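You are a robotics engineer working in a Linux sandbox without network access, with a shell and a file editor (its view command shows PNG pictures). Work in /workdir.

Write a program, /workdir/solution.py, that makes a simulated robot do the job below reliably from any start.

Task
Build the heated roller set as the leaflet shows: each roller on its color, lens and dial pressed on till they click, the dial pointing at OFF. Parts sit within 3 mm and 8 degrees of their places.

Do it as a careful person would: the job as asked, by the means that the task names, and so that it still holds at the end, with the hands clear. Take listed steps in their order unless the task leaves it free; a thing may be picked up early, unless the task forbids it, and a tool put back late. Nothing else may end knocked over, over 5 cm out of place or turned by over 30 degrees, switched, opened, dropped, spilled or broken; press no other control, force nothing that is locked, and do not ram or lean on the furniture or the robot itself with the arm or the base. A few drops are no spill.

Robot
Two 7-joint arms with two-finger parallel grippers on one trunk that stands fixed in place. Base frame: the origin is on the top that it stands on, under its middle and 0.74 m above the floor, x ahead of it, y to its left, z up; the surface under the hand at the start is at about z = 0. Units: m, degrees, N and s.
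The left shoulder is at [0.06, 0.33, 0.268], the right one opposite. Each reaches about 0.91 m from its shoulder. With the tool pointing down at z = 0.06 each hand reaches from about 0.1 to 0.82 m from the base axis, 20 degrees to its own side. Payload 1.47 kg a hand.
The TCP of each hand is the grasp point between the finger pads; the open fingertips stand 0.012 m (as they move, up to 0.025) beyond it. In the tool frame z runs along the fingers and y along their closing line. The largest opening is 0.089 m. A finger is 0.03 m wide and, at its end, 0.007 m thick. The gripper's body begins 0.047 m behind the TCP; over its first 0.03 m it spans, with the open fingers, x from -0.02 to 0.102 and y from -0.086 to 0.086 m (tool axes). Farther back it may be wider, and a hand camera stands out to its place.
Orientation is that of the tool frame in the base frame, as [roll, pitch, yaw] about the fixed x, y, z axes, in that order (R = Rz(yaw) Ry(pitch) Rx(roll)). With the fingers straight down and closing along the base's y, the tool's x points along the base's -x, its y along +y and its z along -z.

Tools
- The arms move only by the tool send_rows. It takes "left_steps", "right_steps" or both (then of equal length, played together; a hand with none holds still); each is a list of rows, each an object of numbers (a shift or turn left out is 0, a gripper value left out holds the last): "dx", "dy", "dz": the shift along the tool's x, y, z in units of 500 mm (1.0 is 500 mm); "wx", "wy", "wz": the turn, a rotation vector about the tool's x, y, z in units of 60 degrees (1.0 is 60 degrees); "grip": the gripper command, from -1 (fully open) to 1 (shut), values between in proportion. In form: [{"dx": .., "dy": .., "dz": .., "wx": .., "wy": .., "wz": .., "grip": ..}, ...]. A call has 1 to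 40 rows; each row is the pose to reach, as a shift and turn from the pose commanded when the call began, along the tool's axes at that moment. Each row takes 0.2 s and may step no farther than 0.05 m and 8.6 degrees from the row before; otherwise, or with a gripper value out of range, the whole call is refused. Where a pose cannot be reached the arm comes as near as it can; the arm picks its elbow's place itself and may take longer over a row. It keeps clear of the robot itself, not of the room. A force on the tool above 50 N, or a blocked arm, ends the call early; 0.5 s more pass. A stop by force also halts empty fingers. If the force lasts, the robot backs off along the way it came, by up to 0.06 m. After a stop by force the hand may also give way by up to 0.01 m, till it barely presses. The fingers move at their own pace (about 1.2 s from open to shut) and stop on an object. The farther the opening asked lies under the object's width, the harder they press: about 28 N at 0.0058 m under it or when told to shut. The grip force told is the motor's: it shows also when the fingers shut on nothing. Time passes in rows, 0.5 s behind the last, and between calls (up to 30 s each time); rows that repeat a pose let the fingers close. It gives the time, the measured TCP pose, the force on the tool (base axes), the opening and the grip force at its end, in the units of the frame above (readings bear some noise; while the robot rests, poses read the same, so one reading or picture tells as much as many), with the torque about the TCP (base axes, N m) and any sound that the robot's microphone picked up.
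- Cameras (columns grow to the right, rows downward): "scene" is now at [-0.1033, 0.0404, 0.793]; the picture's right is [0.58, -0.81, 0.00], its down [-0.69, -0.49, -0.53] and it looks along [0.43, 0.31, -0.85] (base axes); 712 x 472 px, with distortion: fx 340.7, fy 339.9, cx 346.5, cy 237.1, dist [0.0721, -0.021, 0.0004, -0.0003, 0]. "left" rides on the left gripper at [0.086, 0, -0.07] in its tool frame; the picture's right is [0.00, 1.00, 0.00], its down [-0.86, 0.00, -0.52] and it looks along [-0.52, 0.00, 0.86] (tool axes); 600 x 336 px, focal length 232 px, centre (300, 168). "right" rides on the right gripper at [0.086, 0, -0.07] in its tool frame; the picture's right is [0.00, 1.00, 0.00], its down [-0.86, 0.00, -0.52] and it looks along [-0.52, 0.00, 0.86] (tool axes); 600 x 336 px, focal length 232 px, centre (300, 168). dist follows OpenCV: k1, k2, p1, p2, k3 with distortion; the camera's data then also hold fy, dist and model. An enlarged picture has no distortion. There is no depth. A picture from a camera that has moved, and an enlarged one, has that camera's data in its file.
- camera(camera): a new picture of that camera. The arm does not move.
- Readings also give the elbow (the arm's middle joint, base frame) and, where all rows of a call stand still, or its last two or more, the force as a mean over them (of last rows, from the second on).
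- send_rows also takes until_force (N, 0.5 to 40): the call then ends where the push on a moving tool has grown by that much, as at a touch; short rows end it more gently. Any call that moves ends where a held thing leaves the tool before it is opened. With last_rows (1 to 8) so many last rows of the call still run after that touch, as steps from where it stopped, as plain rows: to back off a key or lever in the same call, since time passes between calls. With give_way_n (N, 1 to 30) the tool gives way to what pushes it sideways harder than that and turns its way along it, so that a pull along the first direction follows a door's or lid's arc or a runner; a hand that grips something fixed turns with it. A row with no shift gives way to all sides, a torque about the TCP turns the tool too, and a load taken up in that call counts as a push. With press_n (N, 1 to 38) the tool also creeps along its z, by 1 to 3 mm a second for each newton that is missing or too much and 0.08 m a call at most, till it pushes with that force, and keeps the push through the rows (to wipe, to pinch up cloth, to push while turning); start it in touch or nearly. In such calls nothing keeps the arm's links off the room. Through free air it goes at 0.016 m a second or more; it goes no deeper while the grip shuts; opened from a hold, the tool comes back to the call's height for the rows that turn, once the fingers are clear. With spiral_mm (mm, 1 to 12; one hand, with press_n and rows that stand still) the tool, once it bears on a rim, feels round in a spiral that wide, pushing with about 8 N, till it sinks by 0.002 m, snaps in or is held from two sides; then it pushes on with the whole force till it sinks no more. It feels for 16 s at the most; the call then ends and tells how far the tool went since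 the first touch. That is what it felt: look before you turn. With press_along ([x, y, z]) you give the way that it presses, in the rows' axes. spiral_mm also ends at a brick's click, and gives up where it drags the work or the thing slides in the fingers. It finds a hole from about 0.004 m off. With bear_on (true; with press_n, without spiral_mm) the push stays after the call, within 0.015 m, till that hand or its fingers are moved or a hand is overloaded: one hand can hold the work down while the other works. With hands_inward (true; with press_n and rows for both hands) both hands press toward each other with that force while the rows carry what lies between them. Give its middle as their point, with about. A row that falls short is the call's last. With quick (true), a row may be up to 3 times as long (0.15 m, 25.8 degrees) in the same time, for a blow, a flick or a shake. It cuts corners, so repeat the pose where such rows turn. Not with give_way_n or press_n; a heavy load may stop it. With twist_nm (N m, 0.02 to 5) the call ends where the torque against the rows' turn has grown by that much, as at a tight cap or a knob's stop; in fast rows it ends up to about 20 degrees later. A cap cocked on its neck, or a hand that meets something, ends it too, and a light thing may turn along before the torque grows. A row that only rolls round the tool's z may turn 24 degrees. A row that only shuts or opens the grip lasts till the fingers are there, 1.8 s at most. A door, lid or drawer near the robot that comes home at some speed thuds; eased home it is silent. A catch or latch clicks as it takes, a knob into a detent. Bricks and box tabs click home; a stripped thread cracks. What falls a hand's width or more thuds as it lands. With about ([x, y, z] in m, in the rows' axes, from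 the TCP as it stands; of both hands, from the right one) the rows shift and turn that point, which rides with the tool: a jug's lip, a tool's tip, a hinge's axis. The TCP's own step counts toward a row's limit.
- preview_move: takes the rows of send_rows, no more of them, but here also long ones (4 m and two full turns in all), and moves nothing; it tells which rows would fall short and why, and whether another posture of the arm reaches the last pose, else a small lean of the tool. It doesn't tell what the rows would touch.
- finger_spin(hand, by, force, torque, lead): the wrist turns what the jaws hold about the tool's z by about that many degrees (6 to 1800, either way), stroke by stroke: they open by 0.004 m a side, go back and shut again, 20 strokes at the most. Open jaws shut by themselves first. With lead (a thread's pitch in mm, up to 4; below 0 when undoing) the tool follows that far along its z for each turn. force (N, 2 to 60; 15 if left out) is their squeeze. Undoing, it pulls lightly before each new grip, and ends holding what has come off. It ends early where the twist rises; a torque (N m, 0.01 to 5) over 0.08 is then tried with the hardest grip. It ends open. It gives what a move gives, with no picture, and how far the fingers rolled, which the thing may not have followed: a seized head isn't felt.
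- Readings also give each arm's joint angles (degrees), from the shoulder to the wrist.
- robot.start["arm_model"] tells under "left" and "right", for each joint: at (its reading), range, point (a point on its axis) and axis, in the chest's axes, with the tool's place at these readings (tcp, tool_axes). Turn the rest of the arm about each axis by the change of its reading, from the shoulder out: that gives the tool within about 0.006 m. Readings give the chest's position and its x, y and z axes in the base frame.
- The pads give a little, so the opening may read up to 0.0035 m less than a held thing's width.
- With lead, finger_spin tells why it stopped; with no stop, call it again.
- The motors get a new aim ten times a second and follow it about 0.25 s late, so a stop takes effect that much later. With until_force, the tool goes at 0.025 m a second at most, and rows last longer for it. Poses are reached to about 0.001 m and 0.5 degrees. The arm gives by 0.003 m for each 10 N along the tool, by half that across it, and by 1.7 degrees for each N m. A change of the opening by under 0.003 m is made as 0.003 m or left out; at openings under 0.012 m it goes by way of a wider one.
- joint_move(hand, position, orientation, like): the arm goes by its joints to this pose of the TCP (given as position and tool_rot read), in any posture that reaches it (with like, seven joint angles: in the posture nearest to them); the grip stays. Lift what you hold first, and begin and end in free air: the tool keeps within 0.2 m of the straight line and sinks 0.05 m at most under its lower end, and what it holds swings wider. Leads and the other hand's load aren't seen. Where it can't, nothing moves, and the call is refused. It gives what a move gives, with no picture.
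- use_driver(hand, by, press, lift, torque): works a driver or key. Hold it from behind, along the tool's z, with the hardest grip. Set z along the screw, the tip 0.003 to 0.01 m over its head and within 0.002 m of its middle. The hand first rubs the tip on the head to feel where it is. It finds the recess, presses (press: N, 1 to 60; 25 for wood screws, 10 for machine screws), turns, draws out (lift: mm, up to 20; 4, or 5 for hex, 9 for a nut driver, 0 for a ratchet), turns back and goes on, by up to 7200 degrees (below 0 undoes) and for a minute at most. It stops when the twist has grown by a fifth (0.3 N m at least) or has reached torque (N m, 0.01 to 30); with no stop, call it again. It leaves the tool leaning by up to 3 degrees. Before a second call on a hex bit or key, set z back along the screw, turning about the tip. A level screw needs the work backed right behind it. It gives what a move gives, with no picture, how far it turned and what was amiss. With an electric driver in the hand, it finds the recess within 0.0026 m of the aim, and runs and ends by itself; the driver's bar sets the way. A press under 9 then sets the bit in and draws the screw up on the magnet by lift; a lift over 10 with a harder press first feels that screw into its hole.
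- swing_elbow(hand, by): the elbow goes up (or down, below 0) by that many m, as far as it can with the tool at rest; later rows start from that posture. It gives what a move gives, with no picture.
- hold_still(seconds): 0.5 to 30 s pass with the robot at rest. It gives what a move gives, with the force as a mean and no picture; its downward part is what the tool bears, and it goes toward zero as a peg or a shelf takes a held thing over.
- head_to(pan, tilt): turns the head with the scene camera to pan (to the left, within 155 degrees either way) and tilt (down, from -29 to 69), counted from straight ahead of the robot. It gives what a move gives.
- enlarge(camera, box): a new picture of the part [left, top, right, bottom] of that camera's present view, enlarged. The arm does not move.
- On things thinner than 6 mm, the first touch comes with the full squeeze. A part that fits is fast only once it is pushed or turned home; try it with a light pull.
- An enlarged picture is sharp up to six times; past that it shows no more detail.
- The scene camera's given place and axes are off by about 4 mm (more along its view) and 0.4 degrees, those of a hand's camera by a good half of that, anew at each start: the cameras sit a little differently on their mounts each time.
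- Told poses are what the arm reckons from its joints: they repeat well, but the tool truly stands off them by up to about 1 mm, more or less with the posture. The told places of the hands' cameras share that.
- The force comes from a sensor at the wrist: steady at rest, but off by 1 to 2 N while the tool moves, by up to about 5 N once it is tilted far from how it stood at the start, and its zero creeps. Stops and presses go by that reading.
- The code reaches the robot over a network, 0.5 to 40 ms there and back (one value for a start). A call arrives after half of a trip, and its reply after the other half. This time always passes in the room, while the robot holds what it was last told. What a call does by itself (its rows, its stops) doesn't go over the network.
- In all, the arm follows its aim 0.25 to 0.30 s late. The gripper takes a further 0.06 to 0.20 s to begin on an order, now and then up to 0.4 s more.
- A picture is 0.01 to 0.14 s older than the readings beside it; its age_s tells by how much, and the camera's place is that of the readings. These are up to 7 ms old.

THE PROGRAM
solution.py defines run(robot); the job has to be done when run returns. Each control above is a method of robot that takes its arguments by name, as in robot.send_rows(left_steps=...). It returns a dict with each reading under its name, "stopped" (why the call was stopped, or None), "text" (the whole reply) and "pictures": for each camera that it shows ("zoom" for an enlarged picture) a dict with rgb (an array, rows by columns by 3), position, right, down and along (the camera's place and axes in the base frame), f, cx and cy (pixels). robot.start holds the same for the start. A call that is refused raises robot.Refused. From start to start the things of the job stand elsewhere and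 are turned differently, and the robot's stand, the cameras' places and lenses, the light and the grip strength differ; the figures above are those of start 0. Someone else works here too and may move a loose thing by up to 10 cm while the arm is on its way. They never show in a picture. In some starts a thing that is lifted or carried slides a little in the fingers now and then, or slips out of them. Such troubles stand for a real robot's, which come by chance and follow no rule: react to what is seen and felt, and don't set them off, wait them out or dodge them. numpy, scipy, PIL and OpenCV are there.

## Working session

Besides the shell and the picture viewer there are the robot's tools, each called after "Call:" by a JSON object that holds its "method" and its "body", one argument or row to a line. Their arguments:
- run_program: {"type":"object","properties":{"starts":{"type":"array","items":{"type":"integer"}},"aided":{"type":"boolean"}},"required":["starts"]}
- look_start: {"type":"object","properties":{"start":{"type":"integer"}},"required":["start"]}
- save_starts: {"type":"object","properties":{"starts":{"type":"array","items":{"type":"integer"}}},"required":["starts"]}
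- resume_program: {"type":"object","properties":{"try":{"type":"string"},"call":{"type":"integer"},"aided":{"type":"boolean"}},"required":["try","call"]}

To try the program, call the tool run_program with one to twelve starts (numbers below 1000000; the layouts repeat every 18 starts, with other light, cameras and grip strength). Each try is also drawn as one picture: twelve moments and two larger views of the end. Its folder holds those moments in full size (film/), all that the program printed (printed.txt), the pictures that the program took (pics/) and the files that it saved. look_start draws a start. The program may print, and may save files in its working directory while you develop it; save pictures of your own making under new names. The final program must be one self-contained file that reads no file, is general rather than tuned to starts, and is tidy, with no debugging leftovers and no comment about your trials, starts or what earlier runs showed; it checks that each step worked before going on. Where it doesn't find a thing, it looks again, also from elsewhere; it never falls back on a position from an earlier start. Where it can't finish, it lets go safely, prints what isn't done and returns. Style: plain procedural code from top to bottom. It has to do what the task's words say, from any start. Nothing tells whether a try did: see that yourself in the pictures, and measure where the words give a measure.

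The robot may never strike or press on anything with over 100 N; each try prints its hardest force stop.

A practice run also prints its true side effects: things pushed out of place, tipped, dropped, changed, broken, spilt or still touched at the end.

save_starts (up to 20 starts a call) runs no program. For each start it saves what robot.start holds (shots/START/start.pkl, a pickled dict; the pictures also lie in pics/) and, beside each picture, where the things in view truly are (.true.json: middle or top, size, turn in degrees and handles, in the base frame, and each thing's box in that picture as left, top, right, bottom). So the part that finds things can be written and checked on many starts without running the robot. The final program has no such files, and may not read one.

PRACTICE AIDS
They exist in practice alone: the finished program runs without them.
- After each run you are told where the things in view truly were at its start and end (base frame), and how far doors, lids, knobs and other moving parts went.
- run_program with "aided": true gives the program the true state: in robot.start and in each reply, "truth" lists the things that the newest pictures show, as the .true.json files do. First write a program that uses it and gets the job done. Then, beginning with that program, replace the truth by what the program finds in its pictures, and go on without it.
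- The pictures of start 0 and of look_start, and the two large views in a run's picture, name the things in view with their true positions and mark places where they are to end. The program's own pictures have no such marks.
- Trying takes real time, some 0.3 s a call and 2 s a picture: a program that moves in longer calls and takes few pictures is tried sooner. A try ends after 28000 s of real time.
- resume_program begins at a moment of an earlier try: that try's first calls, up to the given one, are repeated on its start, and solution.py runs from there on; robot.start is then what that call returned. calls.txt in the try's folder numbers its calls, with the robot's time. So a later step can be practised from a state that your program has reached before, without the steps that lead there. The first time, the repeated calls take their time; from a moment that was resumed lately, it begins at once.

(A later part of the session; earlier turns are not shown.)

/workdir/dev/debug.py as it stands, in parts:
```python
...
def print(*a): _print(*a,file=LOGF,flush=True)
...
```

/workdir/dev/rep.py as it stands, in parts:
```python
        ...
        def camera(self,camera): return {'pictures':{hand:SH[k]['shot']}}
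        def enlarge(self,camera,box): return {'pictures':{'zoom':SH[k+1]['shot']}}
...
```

```bash
cd /workdir; cat src/70_handle.py
```

```text
# ---------------------------------------------------------------------------
# Handling parts
# ---------------------------------------------------------------------------

# How high over its seat a part first meets the heater.
ENTRY = {"deck": 0.052, "cover": 0.010, "dial": 0.0104, "lens": 0.007, "tub": 0.010, **dict.fromkeys(ROLLERS, 0.048)}
# A held part that is felt lower than this over its seat has found its way in.
HOME = {**dict.fromkeys(ENTRY, 0.0042), "cover": 0.0015}
PROUD = 0.0027        # a cover whose handle is felt higher than this stands on the deck
ASIDE = 0.11          # how far aside the deck lets the camera see past it
ATTEMPTS = 15         # at each part


def feel_to(hand, goal, step=0.005, force=6.0):
    """Move toward the goal until something is touched; True if it was."""
    return bool(slide(hand, goal, step, until_force=force)["stopped"])


def look_at_held(part):
    return look(part["hand"], part, middle_of(part["kind"], part["T"]), MODELS[part["kind"]]["size"] + 0.012)


def measure_held(part, views):
    """Measure how the part sits in the fingers: as it was taken, else slid down, else turned. True if it was seen.
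    The picture hardly tells how far off a small or clear part is, or how a lens leans that is held by its head."""
    kind, T = part["kind"], tool(part["hand"])
    pads = T @ shift(z=fingertip(part["width"]) - 0.008) @ turn("x", 90)
    eye, up = (inv(pads) @ views[0]["T"])[:2, 3], pads[2, :2]
    as_seen, as_hung = (pads @ turn("z", np.degrees(np.arctan2(-x, y))) for x, y in (eye, up))
    deep, loose = kind not in PRESSED, not (kind == "lens" and part["width"] > 0.01)
    lean = 4 if kind == "dial" else 0.5 if loose else 0.1
    spread = (0.003, 0.002 if deep else 0.0001, 0.0005, lean, lean, 4 if loose else 0.1)
    fits = []
    for frame, span in ((as_seen, (0.002, 0.002 * deep, 4 * loose)), (as_hung, (0.004 * deep, 0.012, 12 * loose)),
                        (as_seen, (0.02, 0.02 * deep, 70 * loose))):
        fits.append(fit(kind, part["T"], about(views, part), frame, span, spread, as_seen))
        log("held", part["name"], twist(inv(part["T"]) @ fits[-1][0]), fits[-1][1])
        if fits[-1][1] > 0.6:
            break
    found, support = max(zip(fits, (1, 0.85, 0.7)), key=lambda pair: pair[0][1] * pair[1])[0]
    if support > 0.25:
        found = right_way_round(kind, found, views) if support > 0.5 else found
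        part.update(T=found, in_hand=inv(T) @ found)
    return support > 0.25


def measure_heater(views):
    """Measure the heater anew; it must still be about where it was."""
    heater, before = parts[0], parts[0]["T"]
    T, support = fit_resting("heater", before, about(views, heater), 0.005)
    log("heater", twist(inv(before) @ T), support)
    if support < 0.25:
        lose(heater)
        raise Trouble("the heater is not where it was")
    heater["T"] = T
    note({})


def close_in(part, plan):
    """From the hover posture, look twice on the way to the part. Gives its pose, or None if the plan doesn't fit."""
    hand, kind, back, giver = plan["hand"], part["kind"], plan["back"], part["hand"]
    for stop, reach_m in ((NEAR / HOVER, 0.008), (0.9 * NEAR / HOVER, 0.003)):
        views = look(hand, part, middle_of(kind, part["T"]) if kind in SMALL else None, 0.025)
        if giver:
            pads = tool(giver) @ shift(z=0.016) @ turn("x", 90)
            span, spread = (reach_m / 2, reach_m / 2, 6), (0.002, 0.002, 0.002, 1, 1, 4)
            T, support = fit(kind, part["T"], views, pads, span, spread)
            log("offered", twist(inv(part["T"]) @ T), support)
            if support < 0.3:
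                return None
            part.update(T=T, in_hand=inv(tool(giver)) @ T)
        else:
            sight(part, views, reach_m)
            keep_track(views[:1])
            if lost_parts():
                return None
        T = nearest_twin(kind, part["T"], plan["T"])
        distance, angle = gap(T, plan["T"])
        way = pose(np.outer((0, 0.1, 0.3), back)) @ T @ plan["G"]
        free = clearance(way, open_hand(plan["width"]), packed(things([part]))).min()
        if distance > 0.015 or angle > 15 or free < 0.0005:
            log("unfit", distance, angle)
            return None
        slide(hand, pose(stop * back) @ T @ plan["G"], 0.015)
    return T


def grasp(part, plan):
    """Take the part from the table or from the other hand. False if it is not where the plan had it."""
    hand, width, giver = plan["hand"], plan["width"], part["hand"]
    now[hand + " way out"] = unit(plan["back"])
    T = close_in(part, plan)
    if T is None:
        return False
    goal = T @ plan["G"]
    feel_to(hand, goal, 0.004)
    if gap(tool(hand), goal)[0] > 0.0025:
        now["failed grips"].append(goal)
        raise Trouble(f"the fingers were stopped on their way to the {part['name']}")
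    set_opening(hand, 0)
    log("closed", now[hand + "_opening"], width, now[hand + "_force"])
    if not width - 0.0055 < now[hand + "_opening"] < width + 0.003:
        now["failed grips"].append(goal)
        set_opening(hand, width + PLAY)
        raise Trouble(f"the fingers did not close on the {part['name']} as they should")
    if giver:
        set_opening(giver, part["width"] + PLAY)
    in_hand = inv(tool(hand)) @ T
    in_hand[1, 3] = inv(plan["G"])[1, 3]
    part.update(hand=hand, width=width, in_hand=in_hand, misses=0)
    now["busy hand"] = hand
    return True


def take(part, plan):
    """Take the part by this plan, and lift it."""
    hand = plan["hand"]
    set_opening(hand, plan["width"] + PLAY)
    go(hand, plan["q"])
    if not grasp(part, plan):
        raise Trouble(f"things round the {part['name']} are not as they were")
    hover = pose(plan["back"]) @ tool(hand)
    if feel_to(hand, pose(0.25 * plan["back"]) @ tool(hand), 0.005, 12):
        release(part)
        raise Trouble(f"the {part['name']} does not come free")
    slide(hand, hover)


def make_room(part):
    """Move the nearest loose neighbour of a part that neither hand can get at."""
    def distance(other):
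        between = middle_of(other["kind"], other["T"]) - middle_of(part["kind"], part["T"])
        return norm(between) - MODELS[other["kind"]]["size"]

    for other in sorted(loose_parts(), key=distance):
        kind = other["kind"]
        if other is not part and distance(other) < MODELS[part["kind"]]["size"] + 0.05:
            plan = cheapest(other, twins(kind, other["T"]), seating_grips(kind) + lifting_grips(kind))
            if plan:
                take(other, plan)
                return set_down(other)
    raise Trouble(f"neither hand can get at the {part['name']}")


def pick(part):
    """Lift the part, or one like it that has fallen or is easier to get at."""
    alike = [other for other in parts if other["kind"] == part["kind"] and not other["seated"]]
    fallen = list(filter(has_fallen, alike))[:1]
    for other in fallen or alike * (part["kind"] in SMALL):
        inspect(other)
        find_all()
    plan = plan_pick(fallen, part) or plan_pick(alike, part)
    if not plan:
        return make_room(part)
    part["T"], plan["part"]["T"] = plan["part"]["T"], part["T"]
    log("plan", part["name"], plan["hand"], plan["toll"], round(plan["price"]), plan["q"].round(), twist(plan["G"]))
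    take(part, plan)


def present_grip(part):
    """The grip with which the part is held, as a family of one."""
    return {"G": inv(part["in_hand"])[None], "width": part["width"], "price": np.zeros(1)}


def plan_meeting(part):
    """The giver's posture and the taker's plan for passing the held part to the other hand, or None."""
    giver, taker = part["hand"], OTHER[part["hand"]]
    family = receiving_grips(part, taker, inv(part["in_hand"]), part["width"])
    if not family:
        return None
    headings = SIDE[taker] * np.array([65, 90, 115])
    x, y, heading, lean, spin = grid((0.3, 0.38), (-0.06, 0.08), headings, (45, 70), ROUND[::3])
    poses = flat_pose(x, y, 0.25, heading) @ turn("y", lean) @ turn("z", spin)
    price, q = reach(giver, poses @ inv(part["in_hand"]), (0, 0, 0), hand_balls(giver), part, margin=0.02)
    options = []
    for k in np.argsort(price)[:12]:
        if price[k] < np.inf:
            plan = cheapest(part, poses[k][None], [family], hands=[taker], slanted=True, other=arm_solids(giver, q[k]))
            options += [(price[k] + plan["price"], q[k], plan)] if plan else []
    return min(options, key=lambda option: option[0])[1:] if options else None


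def hand_over(part, posture, plan):
    """Pass the part to the other hand, which takes it from its top."""
    giver, taker = part["hand"], plan["hand"]
    log("meeting", plan["price"], posture.round(), plan["q"].round())
    go(giver, posture)
    measure_held(part, look_at_held(part))
    set_opening(taker, plan["width"] + PLAY)
    travel(taker, plan["q"])
    try:
        if not grasp(part, plan):
            raise Trouble(f"the {part['name']} was not offered as expected")
    except Trouble:
        slide(taker, link_frames(taker, plan["q"])[7][0])
        raise
    set_back = tool(giver) @ shift(z=-0.07)
    slide(giver, tool(giver) @ shift(z=-0.02), 0.007)
    slide(giver, set_back)
    slide(taker, pose(plan["back"] / 2) @ tool(taker))


def release(part):
    """Open the fingers and lift the hand clear."""
    hand = part["hand"]
    part["hand"] = None
    set_opening(hand, part["width"] + 0.8 * PLAY)
    slide(hand, shift(z=0.02) @ tool(hand), 0.008)
    slide(hand, shift(z=HOVER - 0.02) @ tool(hand))


def spare_places(part):
    """Free spots, best first: for a wide part on the mat's rails, else on the bare table before and behind the mat."""
    size = MODELS[part["kind"]]["size"]
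    if part["kind"] in WIDE:
        places = now["mat"] @ shift(*grid(np.arange(-0.28, 0, 0.02), around(0.1, 0.02), [0]))
        merit = np.minimum(norm(places[:, :2, 3] - SHOULDER["left"][:2], axis=1), 0.28)
    else:
        places = now["mat"] @ shift(*grid(np.arange(-0.1, 0.35, 0.02), (-0.21, -0.19, 0.19, 0.21, 0.23), [0]))
        places = places[places[:, 0, 3] > 0.12]
        merit = -0.08 * norm(places[:, :2, 3] - (0.36, 0.0), axis=1)
    pedestals = [solid for hand in HANDS for solid in moved(pose(SHOULDER[hand]), PEDESTAL)]
    merit += clearance(places, np.array([[0, 0, 0.01, 0]]), packed(things([part]) + pedestals), max(size, 0.09))
    return places[np.argsort(-merit)]


def set_down(part):
    """Put the held part on a spot where the hands get at it well."""
    hand, model = part["hand"], MODELS[part["kind"]]
    up = -inv(part["in_hand"])[:3, 2]
    rest = max(model["rests"], key=lambda rest: rest[2, 2] * up[2] + np.hypot(*rest[2, :2]) * np.hypot(*up[:2]))
    if abs(rest[2, 2]) < 0.7:
        rest = rest @ turn("z", 180 - np.degrees(np.arctan2(up[1], up[0])))
    places = spare_places(part)
    for some in (places[:6:2], places[6:60:6]):
        poses = (some[:, None] @ flat_pose(0, 0, 0.004, ROUND) @ rest).reshape(-1, 4, 4)
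        poses = poses[clearance(poses, probes(model["solids"]), packed(things([part]))) > 0.008]
        price, T, q = best_way(hand, part, poses, present_grip(part)) if len(poses) else ([np.inf], 0, 0)
        if price[0] < np.inf:
            break
    else:
        raise Trouble(f"no place was found to set the {part['name']} down")
    log("set down", part["name"], twist(T[0]))
    go(hand, q[0])
    seen = measure_held(part, look_at_held(part))
    goal = link_frames(hand, q[0])[7][0]
    goal[2, 3] += T[0][2, 3] - part["T"][2, 3] if seen else -HOVER
    slide(hand, shift(z=0.014 if seen else 0.05) @ goal, 0.015)
    feel_to(hand, shift(z=-0.009) @ goal, 0.0015, 4)
    placed = shift(*(middle_of(part["kind"], part["T"]) - middle_of(part["kind"], T[0]))[:2], -0.004) @ T[0]
    release(part)
    part.update(T=placed, moves=part["moves"] + 1)


def put_down_here(part):
    """Lower the held part onto whatever is under it, and let go."""
    feel_to(part["hand"], shift(z=-part["T"][2, 3] - 0.02) @ tool(part["hand"]))
    release(part)


def height_over_seat(part):
    return (inv(seat_of(part)) @ part["T"])[2, 3]


def over_seat(part, height):
    """The tool's pose that holds the part this high over its seat."""
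    return nearest_twin(part["kind"], seat_of(part), part["T"]) @ shift(z=height) @ inv(part["in_hand"])


def plan_seating(part):
    """The posture in which to hover with the held part over its seat, or None."""
    price, _, q = best_way(part["hand"], part, twins(part["kind"], seat_of(part)), present_grip(part), margin=0.0002)
    return q[0] if price[0] < np.inf else None


def look_past(part, posture):
    """The deck hides the heater under it, so step aside from the posture over its seat to measure the heater."""
    hand = part["hand"]
    aside, rise = grid(ASIDE * np.array([-1, -0.8, -1.2, 1, 0.8, 1.2]), (0, 0.04, 0.08))
    tools = pose(np.outer(aside, parts[0]["T"][:3, 1]) + np.outer(rise, UP)) @ tool(hand)
    price, q = reach(hand, tools, (0, 0, 0), hand_balls(hand), part, margin=0.015)
    price[~(np.abs(q - posture).max(1) < 75)] = np.inf
    if price.min() < 600:
        travel(hand, q[np.argmin(price + 3000 * rise - 2000 * np.minimum(np.abs(aside), ASIDE))])
        views = look(hand, part)
        measure_held(part, views)
        measure_heater(views)
        again = plan_seating(part)
        travel(hand, posture if again is None else again)


def line_up(part):
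    """Bring the held part by sight to just over where it meets the heater."""
    hand, kind, entry = part["hand"], part["kind"], ENTRY[part["kind"]]
    for height, close in ((entry + 0.009, kind in SMALL), (entry + 0.005, kind not in WIDE)):
        aim = apply(part["T"], [(0, 0, 0.01 if kind in SMALL else 0)])[0]
        views = look(hand, part, aim if close else None, 0.03 if kind == "lens" else 0.04)
        if not measure_held(part, views):
            raise Trouble(f"the {part['name']} cannot be made out in the fingers")
        if kind != "deck":
            measure_heater(views)
        goal = over_seat(part, height)
        if gap(goal, tool(hand))[1] > 6:
            raise Trouble(f"the {part['name']} has turned in the fingers")
        slide(hand, shift(z=max(0, tool(hand)[2, 3] - goal[2, 3])) @ goal)
        slide(hand, goal, 0.015)


def press(hand, force, **options):
    """Push straight down with this force."""
    down = (-tool(hand)[2, :3]).tolist()
    reply = call("send_rows", **{hand + "_steps": [{"dz": 0.0}] * 8}, press_n=force, press_along=down, **options)
    log("press", force, options, tool(hand)[2, 3], now["clicked"], now[hand + "_force"], now[hand + "_torque"])
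    check_hold(hand, reply)


def lower(part):
    """Lower the lined-up part by feel until it has found its way in."""
    hand, kind = part["hand"], part["kind"]
    for height, step in ((ENTRY[kind] - 0.008, 0.0015), (0.004, 0.005), (-0.006, 0.001)):
        if height < height_over_seat(part) - 0.002 and feel_to(hand, over_seat(part, height), step, 5):
            break
    log("lowered", height_over_seat(part), now[hand + "_force"], now[hand + "_torque"])
    if height_over_seat(part) > HOME[kind] and kind != "cover":
        press(hand, 9, give_way_n=2)
    if HOME[kind] < height_over_seat(part) < ENTRY[kind] + 0.005 and (kind in PRESSED or part["misses"]):
        press(hand, 10, spiral_mm=5)
        feel_to(hand, shift(z=-0.008) @ tool(hand), 0.001, 5)
    log("in", height_over_seat(part))
    if height_over_seat(part) > HOME[kind] + 0.001 * (kind in SMALL):
        raise Trouble(f"the {part['name']} stopped {height_over_seat(part) * 1000:.0f} mm over its seat")


def look_from_above(part):
    """Close views of the part's seat, with nothing in the way."""
    point = middle_of(part["kind"], seat_of(part))
    hand = viewpoint(point, ROUND[::2], (5, 15), (0.24, 0.3))
    if not hand:
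        raise Trouble(f"no camera gets over the {part['name']}")
    views = look(hand, part, point, 0.025)
    measure_heater(views)
    return views


def check_pointer(part, hand):
    """See that the dial, while it is still loose on its shaft, points at OFF, and bring the hand back over it."""
    posture = joints(hand)
    sight(part, look_from_above(part), 0.003)
    if part["T"] is None or abs(yaw_of(inv(seat_of(part)) @ part["T"])) > 4.5:
        raise Trouble("the dial is not seen to point at OFF")
    go(hand, posture)


def push_home(part, hand):
    """Press on the part's top with the shut fingertips: on the dial and the lens until they click, on the cover just
    enough to feel that it is down."""
    kind = part["kind"]
    set_opening(hand, 0)
    T = tool(hand)
    lowest_tip = apply(T, [(0.011 * np.clip(-20 * T[2, 0], -1, 1), 0, fingertip(0))])
    top = apply(seat_of(part), [2 * MODELS[kind]["middle"]])
    goal = pose((top - lowest_tip)[0]) @ T
    slide(hand, shift(z=T[2, 3] - goal[2, 3]) @ goal)
    slide(hand, shift(z=ENTRY[kind] + 0.004) @ goal, 0.015)
    touched = feel_to(hand, shift(z=-0.003) @ goal, 0.0015, 4)
    log("touched", kind, touched, (tool(hand) - goal)[2, 3])
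    if touched and kind in SMALL:
        for force in (16, 24, 34):
            if not now["clicked"]:
                press(hand, force, give_way_n=2)
        press(hand, 3, give_way_n=2)
    down = touched and tool(hand)[2, 3] - goal[2, 3] < PROUD
    slide(hand, shift(z=0.015) @ tool(hand), 0.008)
    part["fast"] = now["clicked"] if kind in SMALL else down
    slide(hand, T)
    set_opening(hand, part["width"] + PLAY)


def check_seat(part, hand):
    """See that the part sits on its seat. One that has been pressed home stays there, however it looks."""
    pressed = part["kind"] in PRESSED
    views = look(hand, part, middle_of(part["kind"], seat_of(part)) if part["kind"] in SMALL else None)
    part["seated"] = part["fast"] or not pressed
    note({})
    measure_heater(views)
    if part["fast"]:
        part["askew"] = seen_on_seat(part, views) is None and seen_on_seat(part, look_from_above(part)) is None
    elif pressed or seen_on_seat(part, views) is None:
        part["seated"] = False
        lose(part)
        raise Trouble(f"the {part['name']} " + ("did not go home" if pressed else "is not seen on its seat"))


def seat(part, posture):
    """Put the held part on its seat, let go, and make sure that it is home."""
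    hand, kind = part["hand"], part["kind"]
    part["due"], now["clicked"] = True, False
    go(hand, posture)
    if kind == "deck":
        look_past(part, posture)
    line_up(part)
    lower(part)
    release(part)
    part["fast"] = kind in SMALL and now["clicked"]
    if kind == "dial" and not part["fast"]:
        check_pointer(part, hand)
    if kind in PRESSED:
        push_home(part, hand)
    check_seat(part, hand)


def deliver(part):
    """Seat the held part if its grip allows; else pass it to the other hand, or set it down to grip it anew."""
    posture = plan_seating(part) if part["misses"] < 4 else None
    if posture is not None:
        return seat(part, posture)
    meeting = part["misses"] < 4 and measure_held(part, look_at_held(part)) and plan_meeting(part)
    if meeting:
        return hand_over(part, *meeting)
    set_down(part)


def withdraw():
    """After trouble, lift any low hand back the way it came."""
    for hand in HANDS:
        lowest = apply(tool(hand), hand_balls(hand)[:, :3])[:, 2].min()
        if lowest < 0.125:
            try:
                slide(hand, pose(min(0.13 - lowest, HOVER) * now[hand + " way out"]) @ tool(hand), 0.01)
            except Trouble as trouble:
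                print(trouble)


def forget_failures():
    now.update({"failed grips": [], "left dead ends": [], "right dead ends": []})


def install(part):
    """Do all that it takes to get one part onto its seat."""
    forget_failures()
    for _ in range(ATTEMPTS):
        try:
            for other in parts:
                if other["hand"] and other is not part:
                    set_down(other)
            find_all()
            if not (part["hand"] or part["seated"]):
                pick(part)
            while part["hand"]:
                deliver(part)
            if part["seated"]:
                return
        except Trouble as trouble:
            print(trouble)
            part["misses"] += 1
            withdraw()
    raise GiveUp(f"the {part['name']} could not be seated")
```

```bash
cd /workdir; ls runs/039_start98/pics | grep -v json | awk -F_ '$1>=465 && $1<=562' | tr '\n' ' '; sed -n '455,500p' runs/039_start98/calls.txt | tr '\n' ';'; cat dev/mont.py
```

```text
465_left.png 466_zoom.png 470_right.png 471_zoom.png 473_right.png 474_zoom.png 488_right.png 489_zoom.png 492_right.png 493_zoom.png 512_right.png 513_zoom.png 519_left.png 521_left.png 529_left.png 532_left.png 533_zoom.png 543_left.png 546_left.png 547_zoom.png 560_left.png 455 544.9 s send_rows;456 546.0 s send_rows;457 547.3 s send_rows;458 548.6 s send_rows;459 549.4 s send_rows;460 550.9 s send_rows;461 553.3 s send_rows;462 555.4 s send_rows;463 557.5 s send_rows;464 558.5 s send_rows;465 559.8 s send_rows;466 560.9 s send_rows;467 560.9 s camera;468 560.9 s enlarge;469 564.0 s send_rows;470 566.5 s joint_move;471 567.5 s hold_still;472 569.4 s joint_move;473 570.4 s hold_still;474 570.4 s camera;475 572.0 s send_rows;476 572.0 s camera;477 572.8 s send_rows;478 574.7 s send_rows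;479 576.0 s send_rows;480 577.5 s send_rows;481 578.8 s send_rows;482 580.5 s joint_move;483 581.5 s hold_still;484 581.5 s camera;485 582.5 s send_rows;486 584.1 s send_rows;487 584.1 s camera;488 584.1 s enlarge;489 585.2 s send_rows;490 585.9 s send_rows;491 587.6 s send_rows;492 589.1 s hold_still;493 591.2 s send_rows;494 593.5 s send_rows;495 594.4 s joint_move;496 595.4 s hold_still;497 595.4 s camera;498 596.4 s send_rows;499 597.9 s send_rows;500 597.9 s camera;import cv2,sys,glob,numpy as np
out=sys.argv[1]; cols=int(sys.argv[2]); fs=sys.argv[3:]
ims=[cv2.imread(f) for f in fs]
H=max(i.shape[0] for i in ims); W=max(i.shape[1] for i in ims)
rows=(len(ims)+cols-1)//cols
can=np.zeros((rows*H,cols*W,3),np.uint8)
for k,i in enumerate(ims):
    y,x=k//cols*H,k%cols*W
    can[y:y+i.shape[0],x:x+i.shape[1]]=i
    cv2.putText(can,fs[k].split('/')[-1][:-4],(x+3,y+14),0,0.5,(0,255,255),1)
cv2.imwrite(out,can)
```

```bash
cd /workdir; ls runs/039_start98/pics | grep -v json | tail -45 | tr '\n' ' '; echo; cat runs/039_start98/pics/$(ls runs/039_start98/pics | grep json | tail -1); grep -c . runs/039_start98/calls.txt;  grep -E "camera|enlarge" runs/039_start98/calls.txt | tail -32 | tr '\n' ';'
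```

```text
454_zoom.png 461_left.png 462_zoom.png 465_left.png 466_zoom.png 470_right.png 471_zoom.png 473_right.png 474_zoom.png 488_right.png 489_zoom.png 492_right.png 493_zoom.png 512_right.png 513_zoom.png 519_left.png 521_left.png 529_left.png 532_left.png 533_zoom.png 543_left.png 546_left.png 547_zoom.png 560_left.png 563_left.png 564_zoom.png 577_left.png 580_left.png 581_zoom.png 594_left.png 595_zoom.png 605_left.png 607_left.png 618_left.png 621_left.png 622_zoom.png 631_left.png 636_left.png 638_left.png 647_left.png 651_left.png 654_left.png 663_left.png 666_left.png 682_left.png 
{"position": [0.327, 0.0532, 0.3108], "right": [-0.9988, -0.0464, 0.0116], "down": [-0.0341, 0.8611, 0.5072], "along": [-0.0335, 0.5063, -0.8617], "f": 232.3, "cx": 300.0, "cy": 168.0, "age_s": 0.017}631
467 560.9 s camera;468 560.9 s enlarge;474 570.4 s camera;476 572.0 s camera;484 581.5 s camera;487 584.1 s camera;488 584.1 s enlarge;497 595.4 s camera;500 597.9 s camera;501 597.9 s enlarge;513 628.7 s camera;516 631.2 s camera;517 631.2 s enlarge;529 661.8 s camera;532 664.4 s camera;533 664.4 s enlarge;545 697.0 s camera;546 697.0 s enlarge;556 710.8 s camera;558 712.4 s camera;568 726.4 s camera;571 728.8 s camera;572 728.9 s enlarge;581 739.7 s camera;586 747.6 s camera;588 749.2 s camera;597 760.2 s camera;601 764.2 s camera;603 765.9 s camera;612 777.0 s camera;615 780.3 s camera;631 800.4 s camera;
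```

```bash
cd /workdir; P=runs/039_start98/pics; python dev/mont.py pics/a.png 3 $P/529_left.png $P/532_left.png $P/533_zoom.png $P/546_left.png $P/547_zoom.png $P/564_zoom.png $P/581_zoom.png $P/595_zoom.png $P/605_left.png; python -c "
import cv2; i=cv2.imread('pics/a.png'); print(i.shape)"; cat $P/533_zoom.json $P/581_zoom.json
```

```text
(1008, 1800, 3)
{"position": [0.1828, 0.1064, 0.1183], "right": [-0.8919, 0.4522, -0.0074], "down": [0.2225, 0.4529, 0.8633], "along": [0.3937, 0.7684, -0.5046], "f": 561.5, "cx": 310.9, "cy": 176.5, "age_s": 0.013}{"position": [0.1831, 0.1089, 0.122], "right": [-0.8873, 0.461, -0.008], "down": [0.2387, 0.474, 0.8475], "along": [0.3946, 0.7501, -0.5307], "f": 565.6, "cx": 311.0, "cy": 172.9, "age_s": 0.013}
```

View /workdir/pics/a.png

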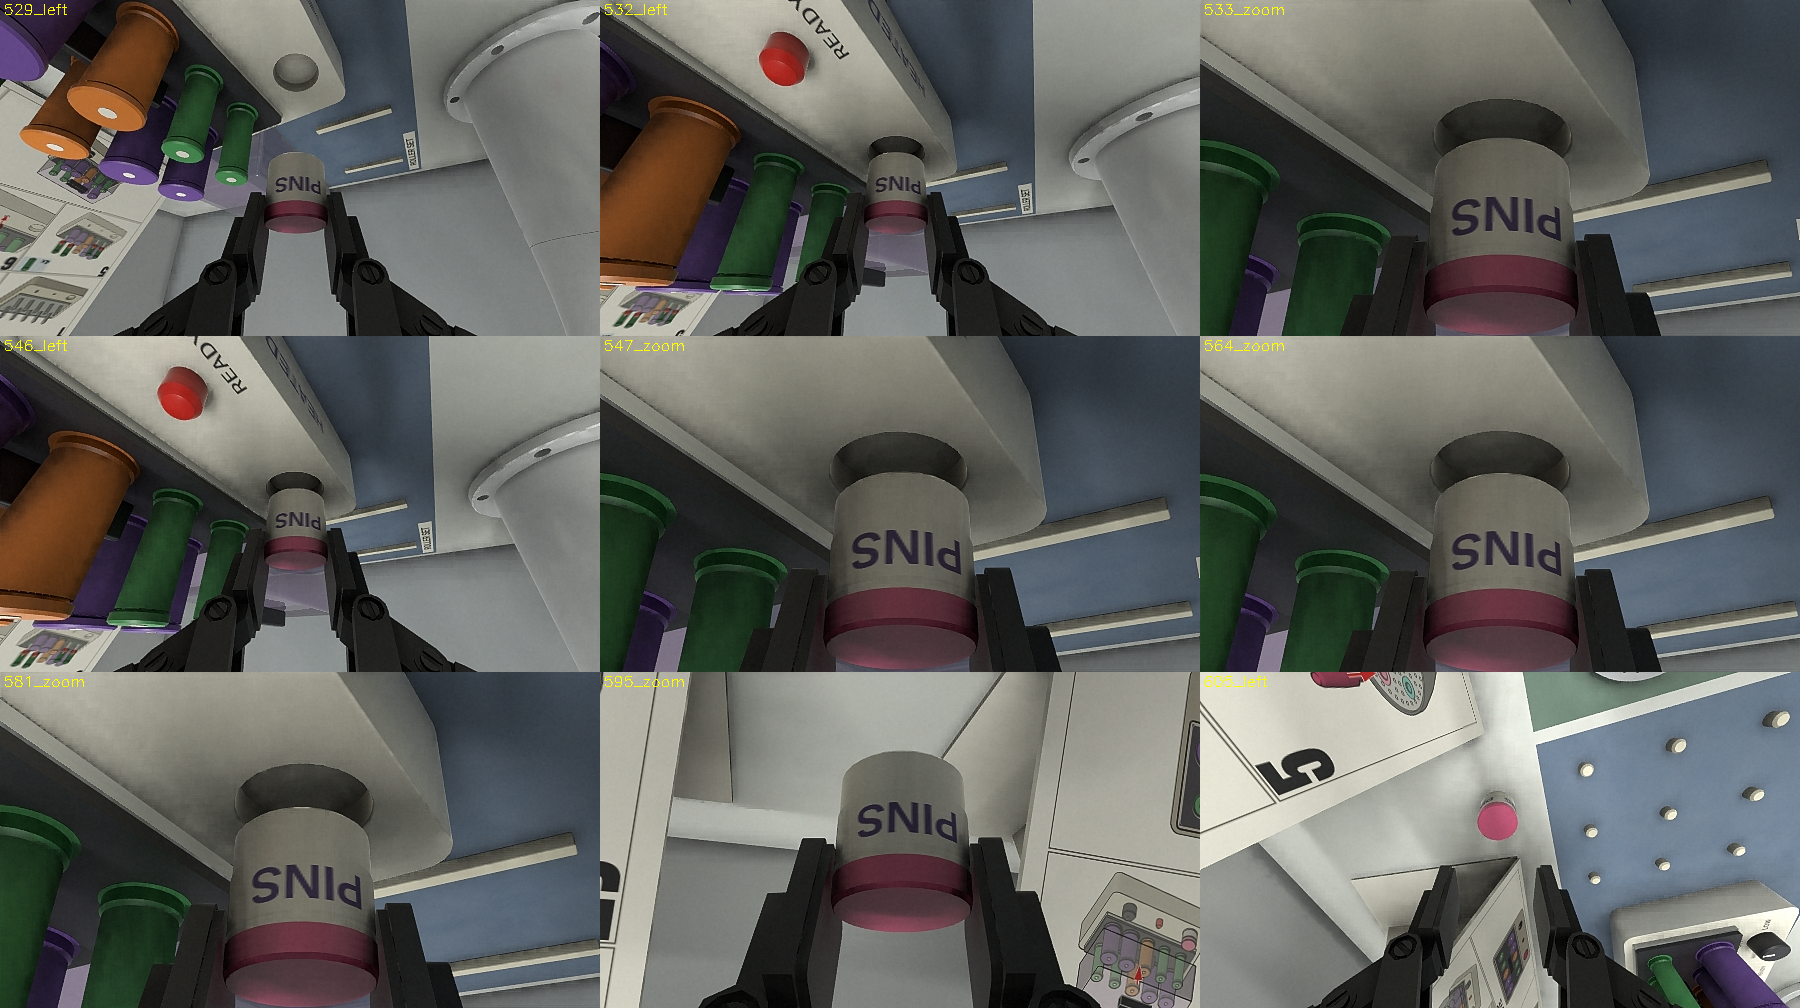

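```bash
cd /workdir; cp solution.py final_039.py; cat > solution.py <<'E'
def run(robot):
    import numpy as np
    s = robot.start
    print({k: s[k] for k in ("left_position", "left_tool_rot", "left_force", "left_torque", "left_opening", "stopped")})
    r = robot.camera(camera="left")
    for t in r.get("truth", []):
        if "tub" in str(t.get("name")) or "heater" in str(t.get("name")): print(t)
    robot.enlarge(camera="left", box=[200, 100, 400, 250])
    robot.camera(camera="scene")
    robot.camera(camera="right")
E
```

```text
(no output)
```

Call:
{"method": "resume_program", "body": {
  "try": "039_start98",
  "call": 492,
  "aided": true
}}

```text
start 98: the program ran to its end; ended at 589 s after 4 calls; force stops 0; side effects: rs tub is still touched; picture: runs/040_start98/film.png
truly, at the start (base frame, m): roller heater middle [0.296, 0.135, 0.05], turned -87.0 degrees; roller deck middle [0.22, 0.383, 0.02], turned -90.0 degrees; large roller middle [0.306, -0.18, 0.031], turned -95.0 degrees; large roller middle [0.5, -0.159, 0.031], turned -105.0 degrees; medium roller middle [0.187, -0.092, 0.031], turned 123.0 degrees; small roller middle [0.427, 0.112, 0.031], turned -136.0 degrees; small roller middle [0.277, -0.107, 0.031], turned 128.0 degrees; small roller middle [0.331, -0.041, 0.031], turned -90.0 degrees; small roller middle [0.219, -0.039, 0.031], turned 67.0 degrees; medium roller middle [0.118, 0.097, 0.031], turned -21.0 degrees; large roller middle [0.431, -0.103, 0.031], turned 150.0 degrees; large roller middle [0.363, -0.107, 0.031], turned -101.0 degrees; pin tub middle [0.063, 0.182, 0.018], turned 14.0 degrees; roller cover middle [0.367, 0.383, 0.05], turned -90.0 degrees; heat dial middle [0.127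, -0.104, 0.009], turned 156.0 degrees; lamp lens middle [0.242, -0.205, 0.007], turned -100.0 degrees
truly, at the end (base frame, m): roller heater middle [0.296, 0.135, 0.05], turned -87.0 degrees; roller deck middle [0.321, 0.136, 0.061], turned -87.0 degrees; large roller middle [0.346, 0.218, 0.083], turned -47.0 degrees; large roller middle [0.297, 0.055, 0.083], turned -117.0 degrees; medium roller middle [0.293, 0.135, 0.083], turned 163.0 degrees; small roller middle [0.29, 0.215, 0.083], turned -43.0 degrees; small roller middle [0.354, 0.058, 0.083], turned -169.0 degrees; small roller middle [0.352, 0.098, 0.083], turned -31.0 degrees; small roller middle [0.292, 0.175, 0.083], turned 84.0 degrees; medium roller middle [0.35, 0.138, 0.083], turned -4.0 degrees; large roller middle [0.296, 0.095, 0.083], turned -147.0 degrees; large roller middle [0.348, 0.177, 0.083], turned -114.0 degrees; pin tub middle [0.24, 0.209, 0.06], turned -32.0 degrees; roller cover middle [0.367, 0.383, 0.05], turned -90.0 degrees; heat dial middle [0.241, 0.062, 0.051], turned -88.0 degrees; lamp lens middle [0.238, 0.132, 0.045], turned 80.0 degrees
{'left_position': [0.2369, 0.2043, 0.0896], 'left_tool_rot': [-179.7, 28.0, -116.7], 'left_force': [-0.3, 0.9, 0.8], 'left_torque': [-0.1, 0.0, -0.01], 'left_opening': 0.0328, 'stopped': None}
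{'name': 'roller heater', 'centre': [0.296, 0.135, 0.05], 'size': [0.236, 0.172, 0.1], 'yaw': -87.0, 'tilt': 0, 'foot_top_z': [0.0, 0.1]}
{'name': 'pin tub', 'centre': [0.24, 0.209, 0.06], 'size': [0.033, 0.033, 0.035], 'yaw': -32.0, 'tilt': 1, 'foot_top_z': [0.042, 0.078]}
```

```bash
cd /workdir; cp final_039.py solution.py; cat src/40_see.py; cat dev/rep.py
```

```text
# ---------------------------------------------------------------------------
# Pictures, and fitting models to them
# ---------------------------------------------------------------------------

NOMINAL_MOUNT = shift(0.086, 0, -0.07) @ turn("y", -31.16) @ turn("z", 90)
HAND_PICTURE = np.array([600, 336])


def make_view(shot, T):
    """A picture with its camera's pose and its colour gradients."""
    rgb = cv2.GaussianBlur(shot["rgb"].astype(np.float32), (0, 0), 0.8)
    gx, gy = cv2.Sobel(rgb, -1, 1, 0) / 8, cv2.Sobel(rgb, -1, 0, 1) / 8
    tensor = np.dstack([(gx * gx).sum(2), (gx * gy).sum(2), (gy * gy).sum(2)])
    grain = np.sqrt(np.percentile(tensor[::4, ::4, 0] + tensor[::4, ::4, 2], 40))
    return {"rgb": rgb, "tensor": tensor, "faint": 0.8 + 1.5 * grain, "T": T, "f": shot["f"],
            "centre": np.array([shot["cx"], shot["cy"]]) - 0.5, "solids": [], "maps": {}}


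def project(view, points):
    """The pixel of each point; points behind the camera land far outside the picture."""
    c = (points - view["T"][:3, 3]) @ view["T"][:3, :3]
    uv = c[..., :2] / np.maximum(c[..., 2:], 0.01) * view["f"] + view["centre"]
    return np.where(c[..., 2:] > 0.01, uv, -1e4)


def in_picture(view, uv, border=3):
    height, width = view["rgb"].shape[:2]
    u, v = uv[..., 0], uv[..., 1]
    return (u > border) & (u < width - 1 - border) & (v > border) & (v < height - 1 - border)


def pixel_size(view, points):
    return np.maximum((points - view["T"][:3, 3]) @ view["T"][:3, 2], 0.01) / view["f"]


def sample(image, uv):
    """The image's values at these pixels; zero outside it."""
    count = uv.size // 2
    pixels = np.resize(uv.astype(np.float32), (count // 2048 + 1, 2048, 2))
    values = cv2.remap(image, pixels, None, cv2.INTER_LINEAR)
    return values.reshape((-1,) + image.shape[2:])[:count].reshape(uv.shape[:-1] + image.shape[2:])


def hidden(view, points, solids, margin):
    """Which of the points lie behind one of the solids, or within the margin of doing so."""
    if not len(points) or not solids:
        return np.zeros(len(points), bool)
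    eye, pack, middle = view["T"][:3, 3], packed(solids), points.mean(0)
    spread = norm(points - middle, axis=1).max()
    close = distances(np.linspace(middle, eye, 30), pack).min(1) < spread + 0.015
    length = norm(eye - points, axis=1)
    steps = np.concatenate([[0, 0.001, 0.002, 0.004, 0.007], np.arange(0.011, length.max(), 0.008)])
    way = points + np.minimum(steps[:, None] / length, 1 - 0.04 / length)[..., None] * (eye - points)
    depth = distances(way.reshape(-1, 3), pack, close).reshape(-1, len(steps), len(points))
    return np.any(depth.min(1) < np.clip(depth[:, 0], -0.003, margin) - 0.0004, 0)


def outline(model, T, view, spacing=6):
    """Points and directions, in the model's frame, along those of its edges that the view shows."""
    points, directions = [np.zeros((0, 3))], [np.zeros((0, 3))]
    for piece in model["pieces"]:
        uv = project(view, apply(T, piece))
        if uv.min() > -1e4:
            order = cv2.convexHull(uv.astype(np.float32), returnPoints=False)[:, 0]
            order = np.append(order, order[0])
            way = np.append(0, np.cumsum(norm(np.diff(uv[order], axis=0), axis=1)))
            at = (np.arange(int(way[-1] / spacing) + 3) + 0.5) / (int(way[-1] / spacing) + 3) * way[-1]
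            k = np.clip(np.searchsorted(way, at) - 1, 0, len(order) - 2)
            side = piece[order[k + 1]] - piece[order[k]]
            points.append(piece[order[k]] + side * ((at - way[k]) / np.maximum(way[k + 1] - way[k], 1e-9))[:, None])
            directions.append(unit(side))
    points, directions = np.vstack(points), np.vstack(directions)
    keep = np.nonzero(in_picture(view, project(view, apply(T, points))))[0]
    keep = keep[::len(keep) // 700 + 1]
    keep = keep[~hidden(view, apply(T, points[keep]), moved(T, model["solids"]), 0)]
    keep = keep[~hidden(view, apply(T, points[keep]), view["solids"], 0.002)]
    return points[keep], directions[keep]


def edge_normals(view, T, points, directions):
    uv = project(view, apply(T, points))
    along = unit(project(view, apply(T, points + 0.001 * directions)) - uv)
    return uv, along[..., ::-1] * (1, -1)


def edge_score(view, poses, points, directions, slack):
    """For each pose, the sum over the points of how well an edge runs their way within `slack` metres."""
    blur = int(np.clip(round(0.6 * slack / np.median(pixel_size(view, poses[:, :3, 3]))), 1, 12))
    if blur not in view["maps"]:
        xx, xy, yy = np.moveaxis(view["tensor"], 2, 0)
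        field = np.dstack([xx - yy, 2 * xy]) / (xx + yy + (2 * view["faint"]) ** 2)[..., None]
        view["maps"][blur] = cv2.GaussianBlur(field, (0, 0), blur) * max(1, 0.6 * blur)
    uv, n = edge_normals(view, poses, points, directions)
    field = sample(view["maps"][blur], uv)
    match = field[..., 0] * (n[..., 0] ** 2 - n[..., 1] ** 2) + field[..., 1] * 2 * n[..., 0] * n[..., 1]
    return np.clip(match, -0.3, 1).sum(-1)


def nearest_edges(view, uv, normals, reach_px):
    """How far along its normal each point's likeliest edge lies (pixels), and how much it is to be trusted."""
    steps = np.arange(-np.ceil(reach_px.max()) - 1, np.ceil(reach_px.max()) + 1.1, 0.5)
    xx, xy, yy = np.moveaxis(sample(view["tensor"], uv[:, None] + steps[:, None] * normals[:, None]), 2, 0)
    nx, ny = normals[:, :1], normals[:, 1:]
    across = xx * nx * nx + 2 * xy * nx * ny + yy * ny * ny
    strength = np.sqrt(np.maximum(across - 3 * (xx + yy - across), 0))
    before, here, after = strength[:, :-2], strength[:, 1:-1], strength[:, 2:]
    peak = (here >= before) & (here > after) & (here > view["faint"])
    merit = peak * np.sqrt(here) * np.exp(-2 * (steps[1:-1] / reach_px[:, None]) ** 2)
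    rows, k = np.arange(len(uv)), merit.argmax(1)
    a, b, c = before[rows, k], here[rows, k], after[rows, k]
    offset = steps[1:-1][k] + 0.25 * (a - c) / np.minimum(a - 2 * b + c, -1e-6)
    return offset, peak[rows, k] * b / (b + 4 * view["faint"])


def refine(model, T, views, frame, spread, reach_m=0.002):
    """Pull the model's edges onto those in the views. `spread` tells how far T may be off along and about
    the axes of `frame` (metres, degrees). Gives the pose and the share of the model's edges that were found."""
    spread = np.concatenate([spread[:3], np.radians(spread[3:])])
    total, change = np.zeros(6), np.eye(4)
    for count, share in enumerate((1, 1, 0.6, 0.6, 0.35, 0.35, 0.2, 0.2)):
        if count in (0, 4):
            outlines = [outline(model, T, view) for view in views]
        pivot = change @ frame
        system, push, found, expected = np.diag(spread ** -2.0), -total / spread ** 2, 0, 0
        for view, (points, directions) in zip(views, outlines):
            if len(points):
                uv, normals = edge_normals(view, T, points, directions)
                world = apply(T, points)
                size = pixel_size(view, world)
                reach_px = np.clip(share * reach_m / size, 2.5, 25)
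                offset, trust = nearest_edges(view, uv, normals, reach_px)
                slope = np.stack([np.sum((project(view, world + 1e-5 * axis) - uv) * normals, 1) / 1e-5
                                  for axis in pivot[:3, :3].T], 1)
                jacobian = np.hstack([slope, np.cross(apply(inv(pivot), world), slope)])
                weight = trust / (1 + (3 * offset / reach_px) ** 2) ** 2 * 60 / (len(points) + 60)
                system += jacobian.T @ (weight[:, None] * jacobian)
                push += jacobian.T @ (weight * offset)
                found += np.sum((trust > 0) & (np.abs(offset) < 0.8 + 0.00012 / size))
                expected += len(points)
        step = np.linalg.solve(system, push)
        total += step
        move = pivot @ pose(step[:3], Rotation.from_rotvec(step[3:]).as_matrix()) @ inv(pivot)
        T, change = move @ T, move @ change
    return T, found / (expected + 10)


def grid(*axes):
    return [axis.ravel() for axis in np.meshgrid(*axes, indexing="ij")]


def around(limit, step):
    return np.arange(-round(limit / step), round(limit / step) + 1) * step


def finger_model(openings):
    """The edges of the fingers that a hand's camera sees against the room."""
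    pieces = []
    for opening, side in zip(*grid(openings, (1, -1))):
        tip, half = fingertip(opening), opening / 2 + 0.00009
        lines = [((-0.011, half, tip), (0.011, half, tip)),
                 ((-0.01458, half, tip - 0.005), (-0.01458, half, tip - 0.034)),
                 ((0.01611, half + 0.00687, tip - 0.004), (0.01611, half + 0.00687, tip - 0.011)),
                 ((0.0155, half + 0.003, tip - 0.00055), (0.0155, half + 0.0055, tip - 0.00055))]
        pieces += [np.array(line) * (1, side, 1) for line in lines]
    return {"pieces": pieces, "solids": []}


def mount_from_fingers(shots, openings):
    """Where the camera really sits on its hand, from pictures of the fingers."""
    model, views = finger_model(openings), [make_view(shot, NOMINAL_MOUNT) for shot in shots]
    for view in views:
        darkest = cv2.erode(view["rgb"].mean(2), np.ones((9, 9)))
        view["tensor"] *= (darkest < 2 * np.percentile(darkest, 10) + 15)[..., None]
        view["faint"] *= 3
    poses = shift(*grid(*[around(0.007, 0.0007)] * 3))
    score = sum(edge_score(view, poses, *outline(model, np.eye(4), view, 12), 0.0007) for view in views)
    fits = [refine(model, poses[k], views, poses[k] @ NOMINAL_MOUNT, (0.003,) * 3 + (0.2,) * 3, 0.001)
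            for k in np.argsort(-score)[:4]]
    T, support = max(fits, key=lambda found: found[1])
    return inv(T) @ NOMINAL_MOUNT, support


# replay helper: restore(k) gives the view k of a run with the state at that moment
exec(open('dev/lib.py').read().replace('def things(s)','def truth(s)')); exec(open('src/90_run.py').read())
def log(*a): print('   ',*a)
def load(run):
    global SH; SH=pickle.load(open(sorted(glob.glob(f'runs/{run}*/shots.pkl'),key=len)[0],'rb')); return SH
def restore(k):
    [SH[k]['now'].setdefault(a,b) for a,b in (('clicked',False),('failed grips',[]),('left dead ends',[]),('right dead ends',[]))]; [p.setdefault('moves',0) for p in SH[k]['parts']]
    s=SH[k]; now.clear(); now.update(s['now']); room.clear(); room.update(s['room']); parts[:]=[dict(p) for p in s['parts']]
def hand_of(k):
    s=SH[k]; return min(HANDS,key=lambda h:norm(np.array(s['now'][h+'_position'])-s['T'][:3,3]))
def views_at(k,subject=None):
    restore(k); hand=hand_of(k); out=[]
    class R:
        def camera(self,camera): return {'pictures':{hand:SH[k]['shot']}}
        def enlarge(self,camera,box): return {'pictures':{'zoom':SH[k+1]['shot']}}
    now['robot']=R()
    z=k+1<len(SH) and SH[k+1]['shot']['f']>240 and np.allclose(SH[k+1]['T'],SH[k]['T'])
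    v=look(hand,None)
    if z:
        w=make_view(SH[k+1]['shot'],v[0]['T']); s=w['f']/v[0]['f']; lt=(v[0]['centre']+0.5-(w['centre']+0.5)/s).round().astype(int); h,wd=(np.array(w['rgb'].shape[:2])/s).round().astype(int)
        rgb=v[0]['rgb']; white=now[hand+' tint']*np.percentile((rgb/now[hand+' tint']).min(2),90)
        w['robot']=v[0]['robot']; paint(w,white*w['rgb'].mean()/rgb[lt[1]:lt[1]+h,lt[0]:lt[0]+wd].mean()); v.append(w)
    return about(v,parts[subject] if subject is not None else None)
def listing():
    for k,s in enumerate(SH): print(k,round(s['now'].get('t',0)),hand_of(k),round(s['shot']['f']),s['T'][:3,3].round(3),[p['name'] for p in s['parts'] if p['hand']])
def overlay(v,idx,T=None):
    im=None
    for i in idx:
        p=parts[i]; about([v],p); im=draw(v,MODELS[p['kind']],p['T'] if T is None else T,im)
    return im if im is not None else v['rgb'].clip(0,255).astype(np.uint8)
```

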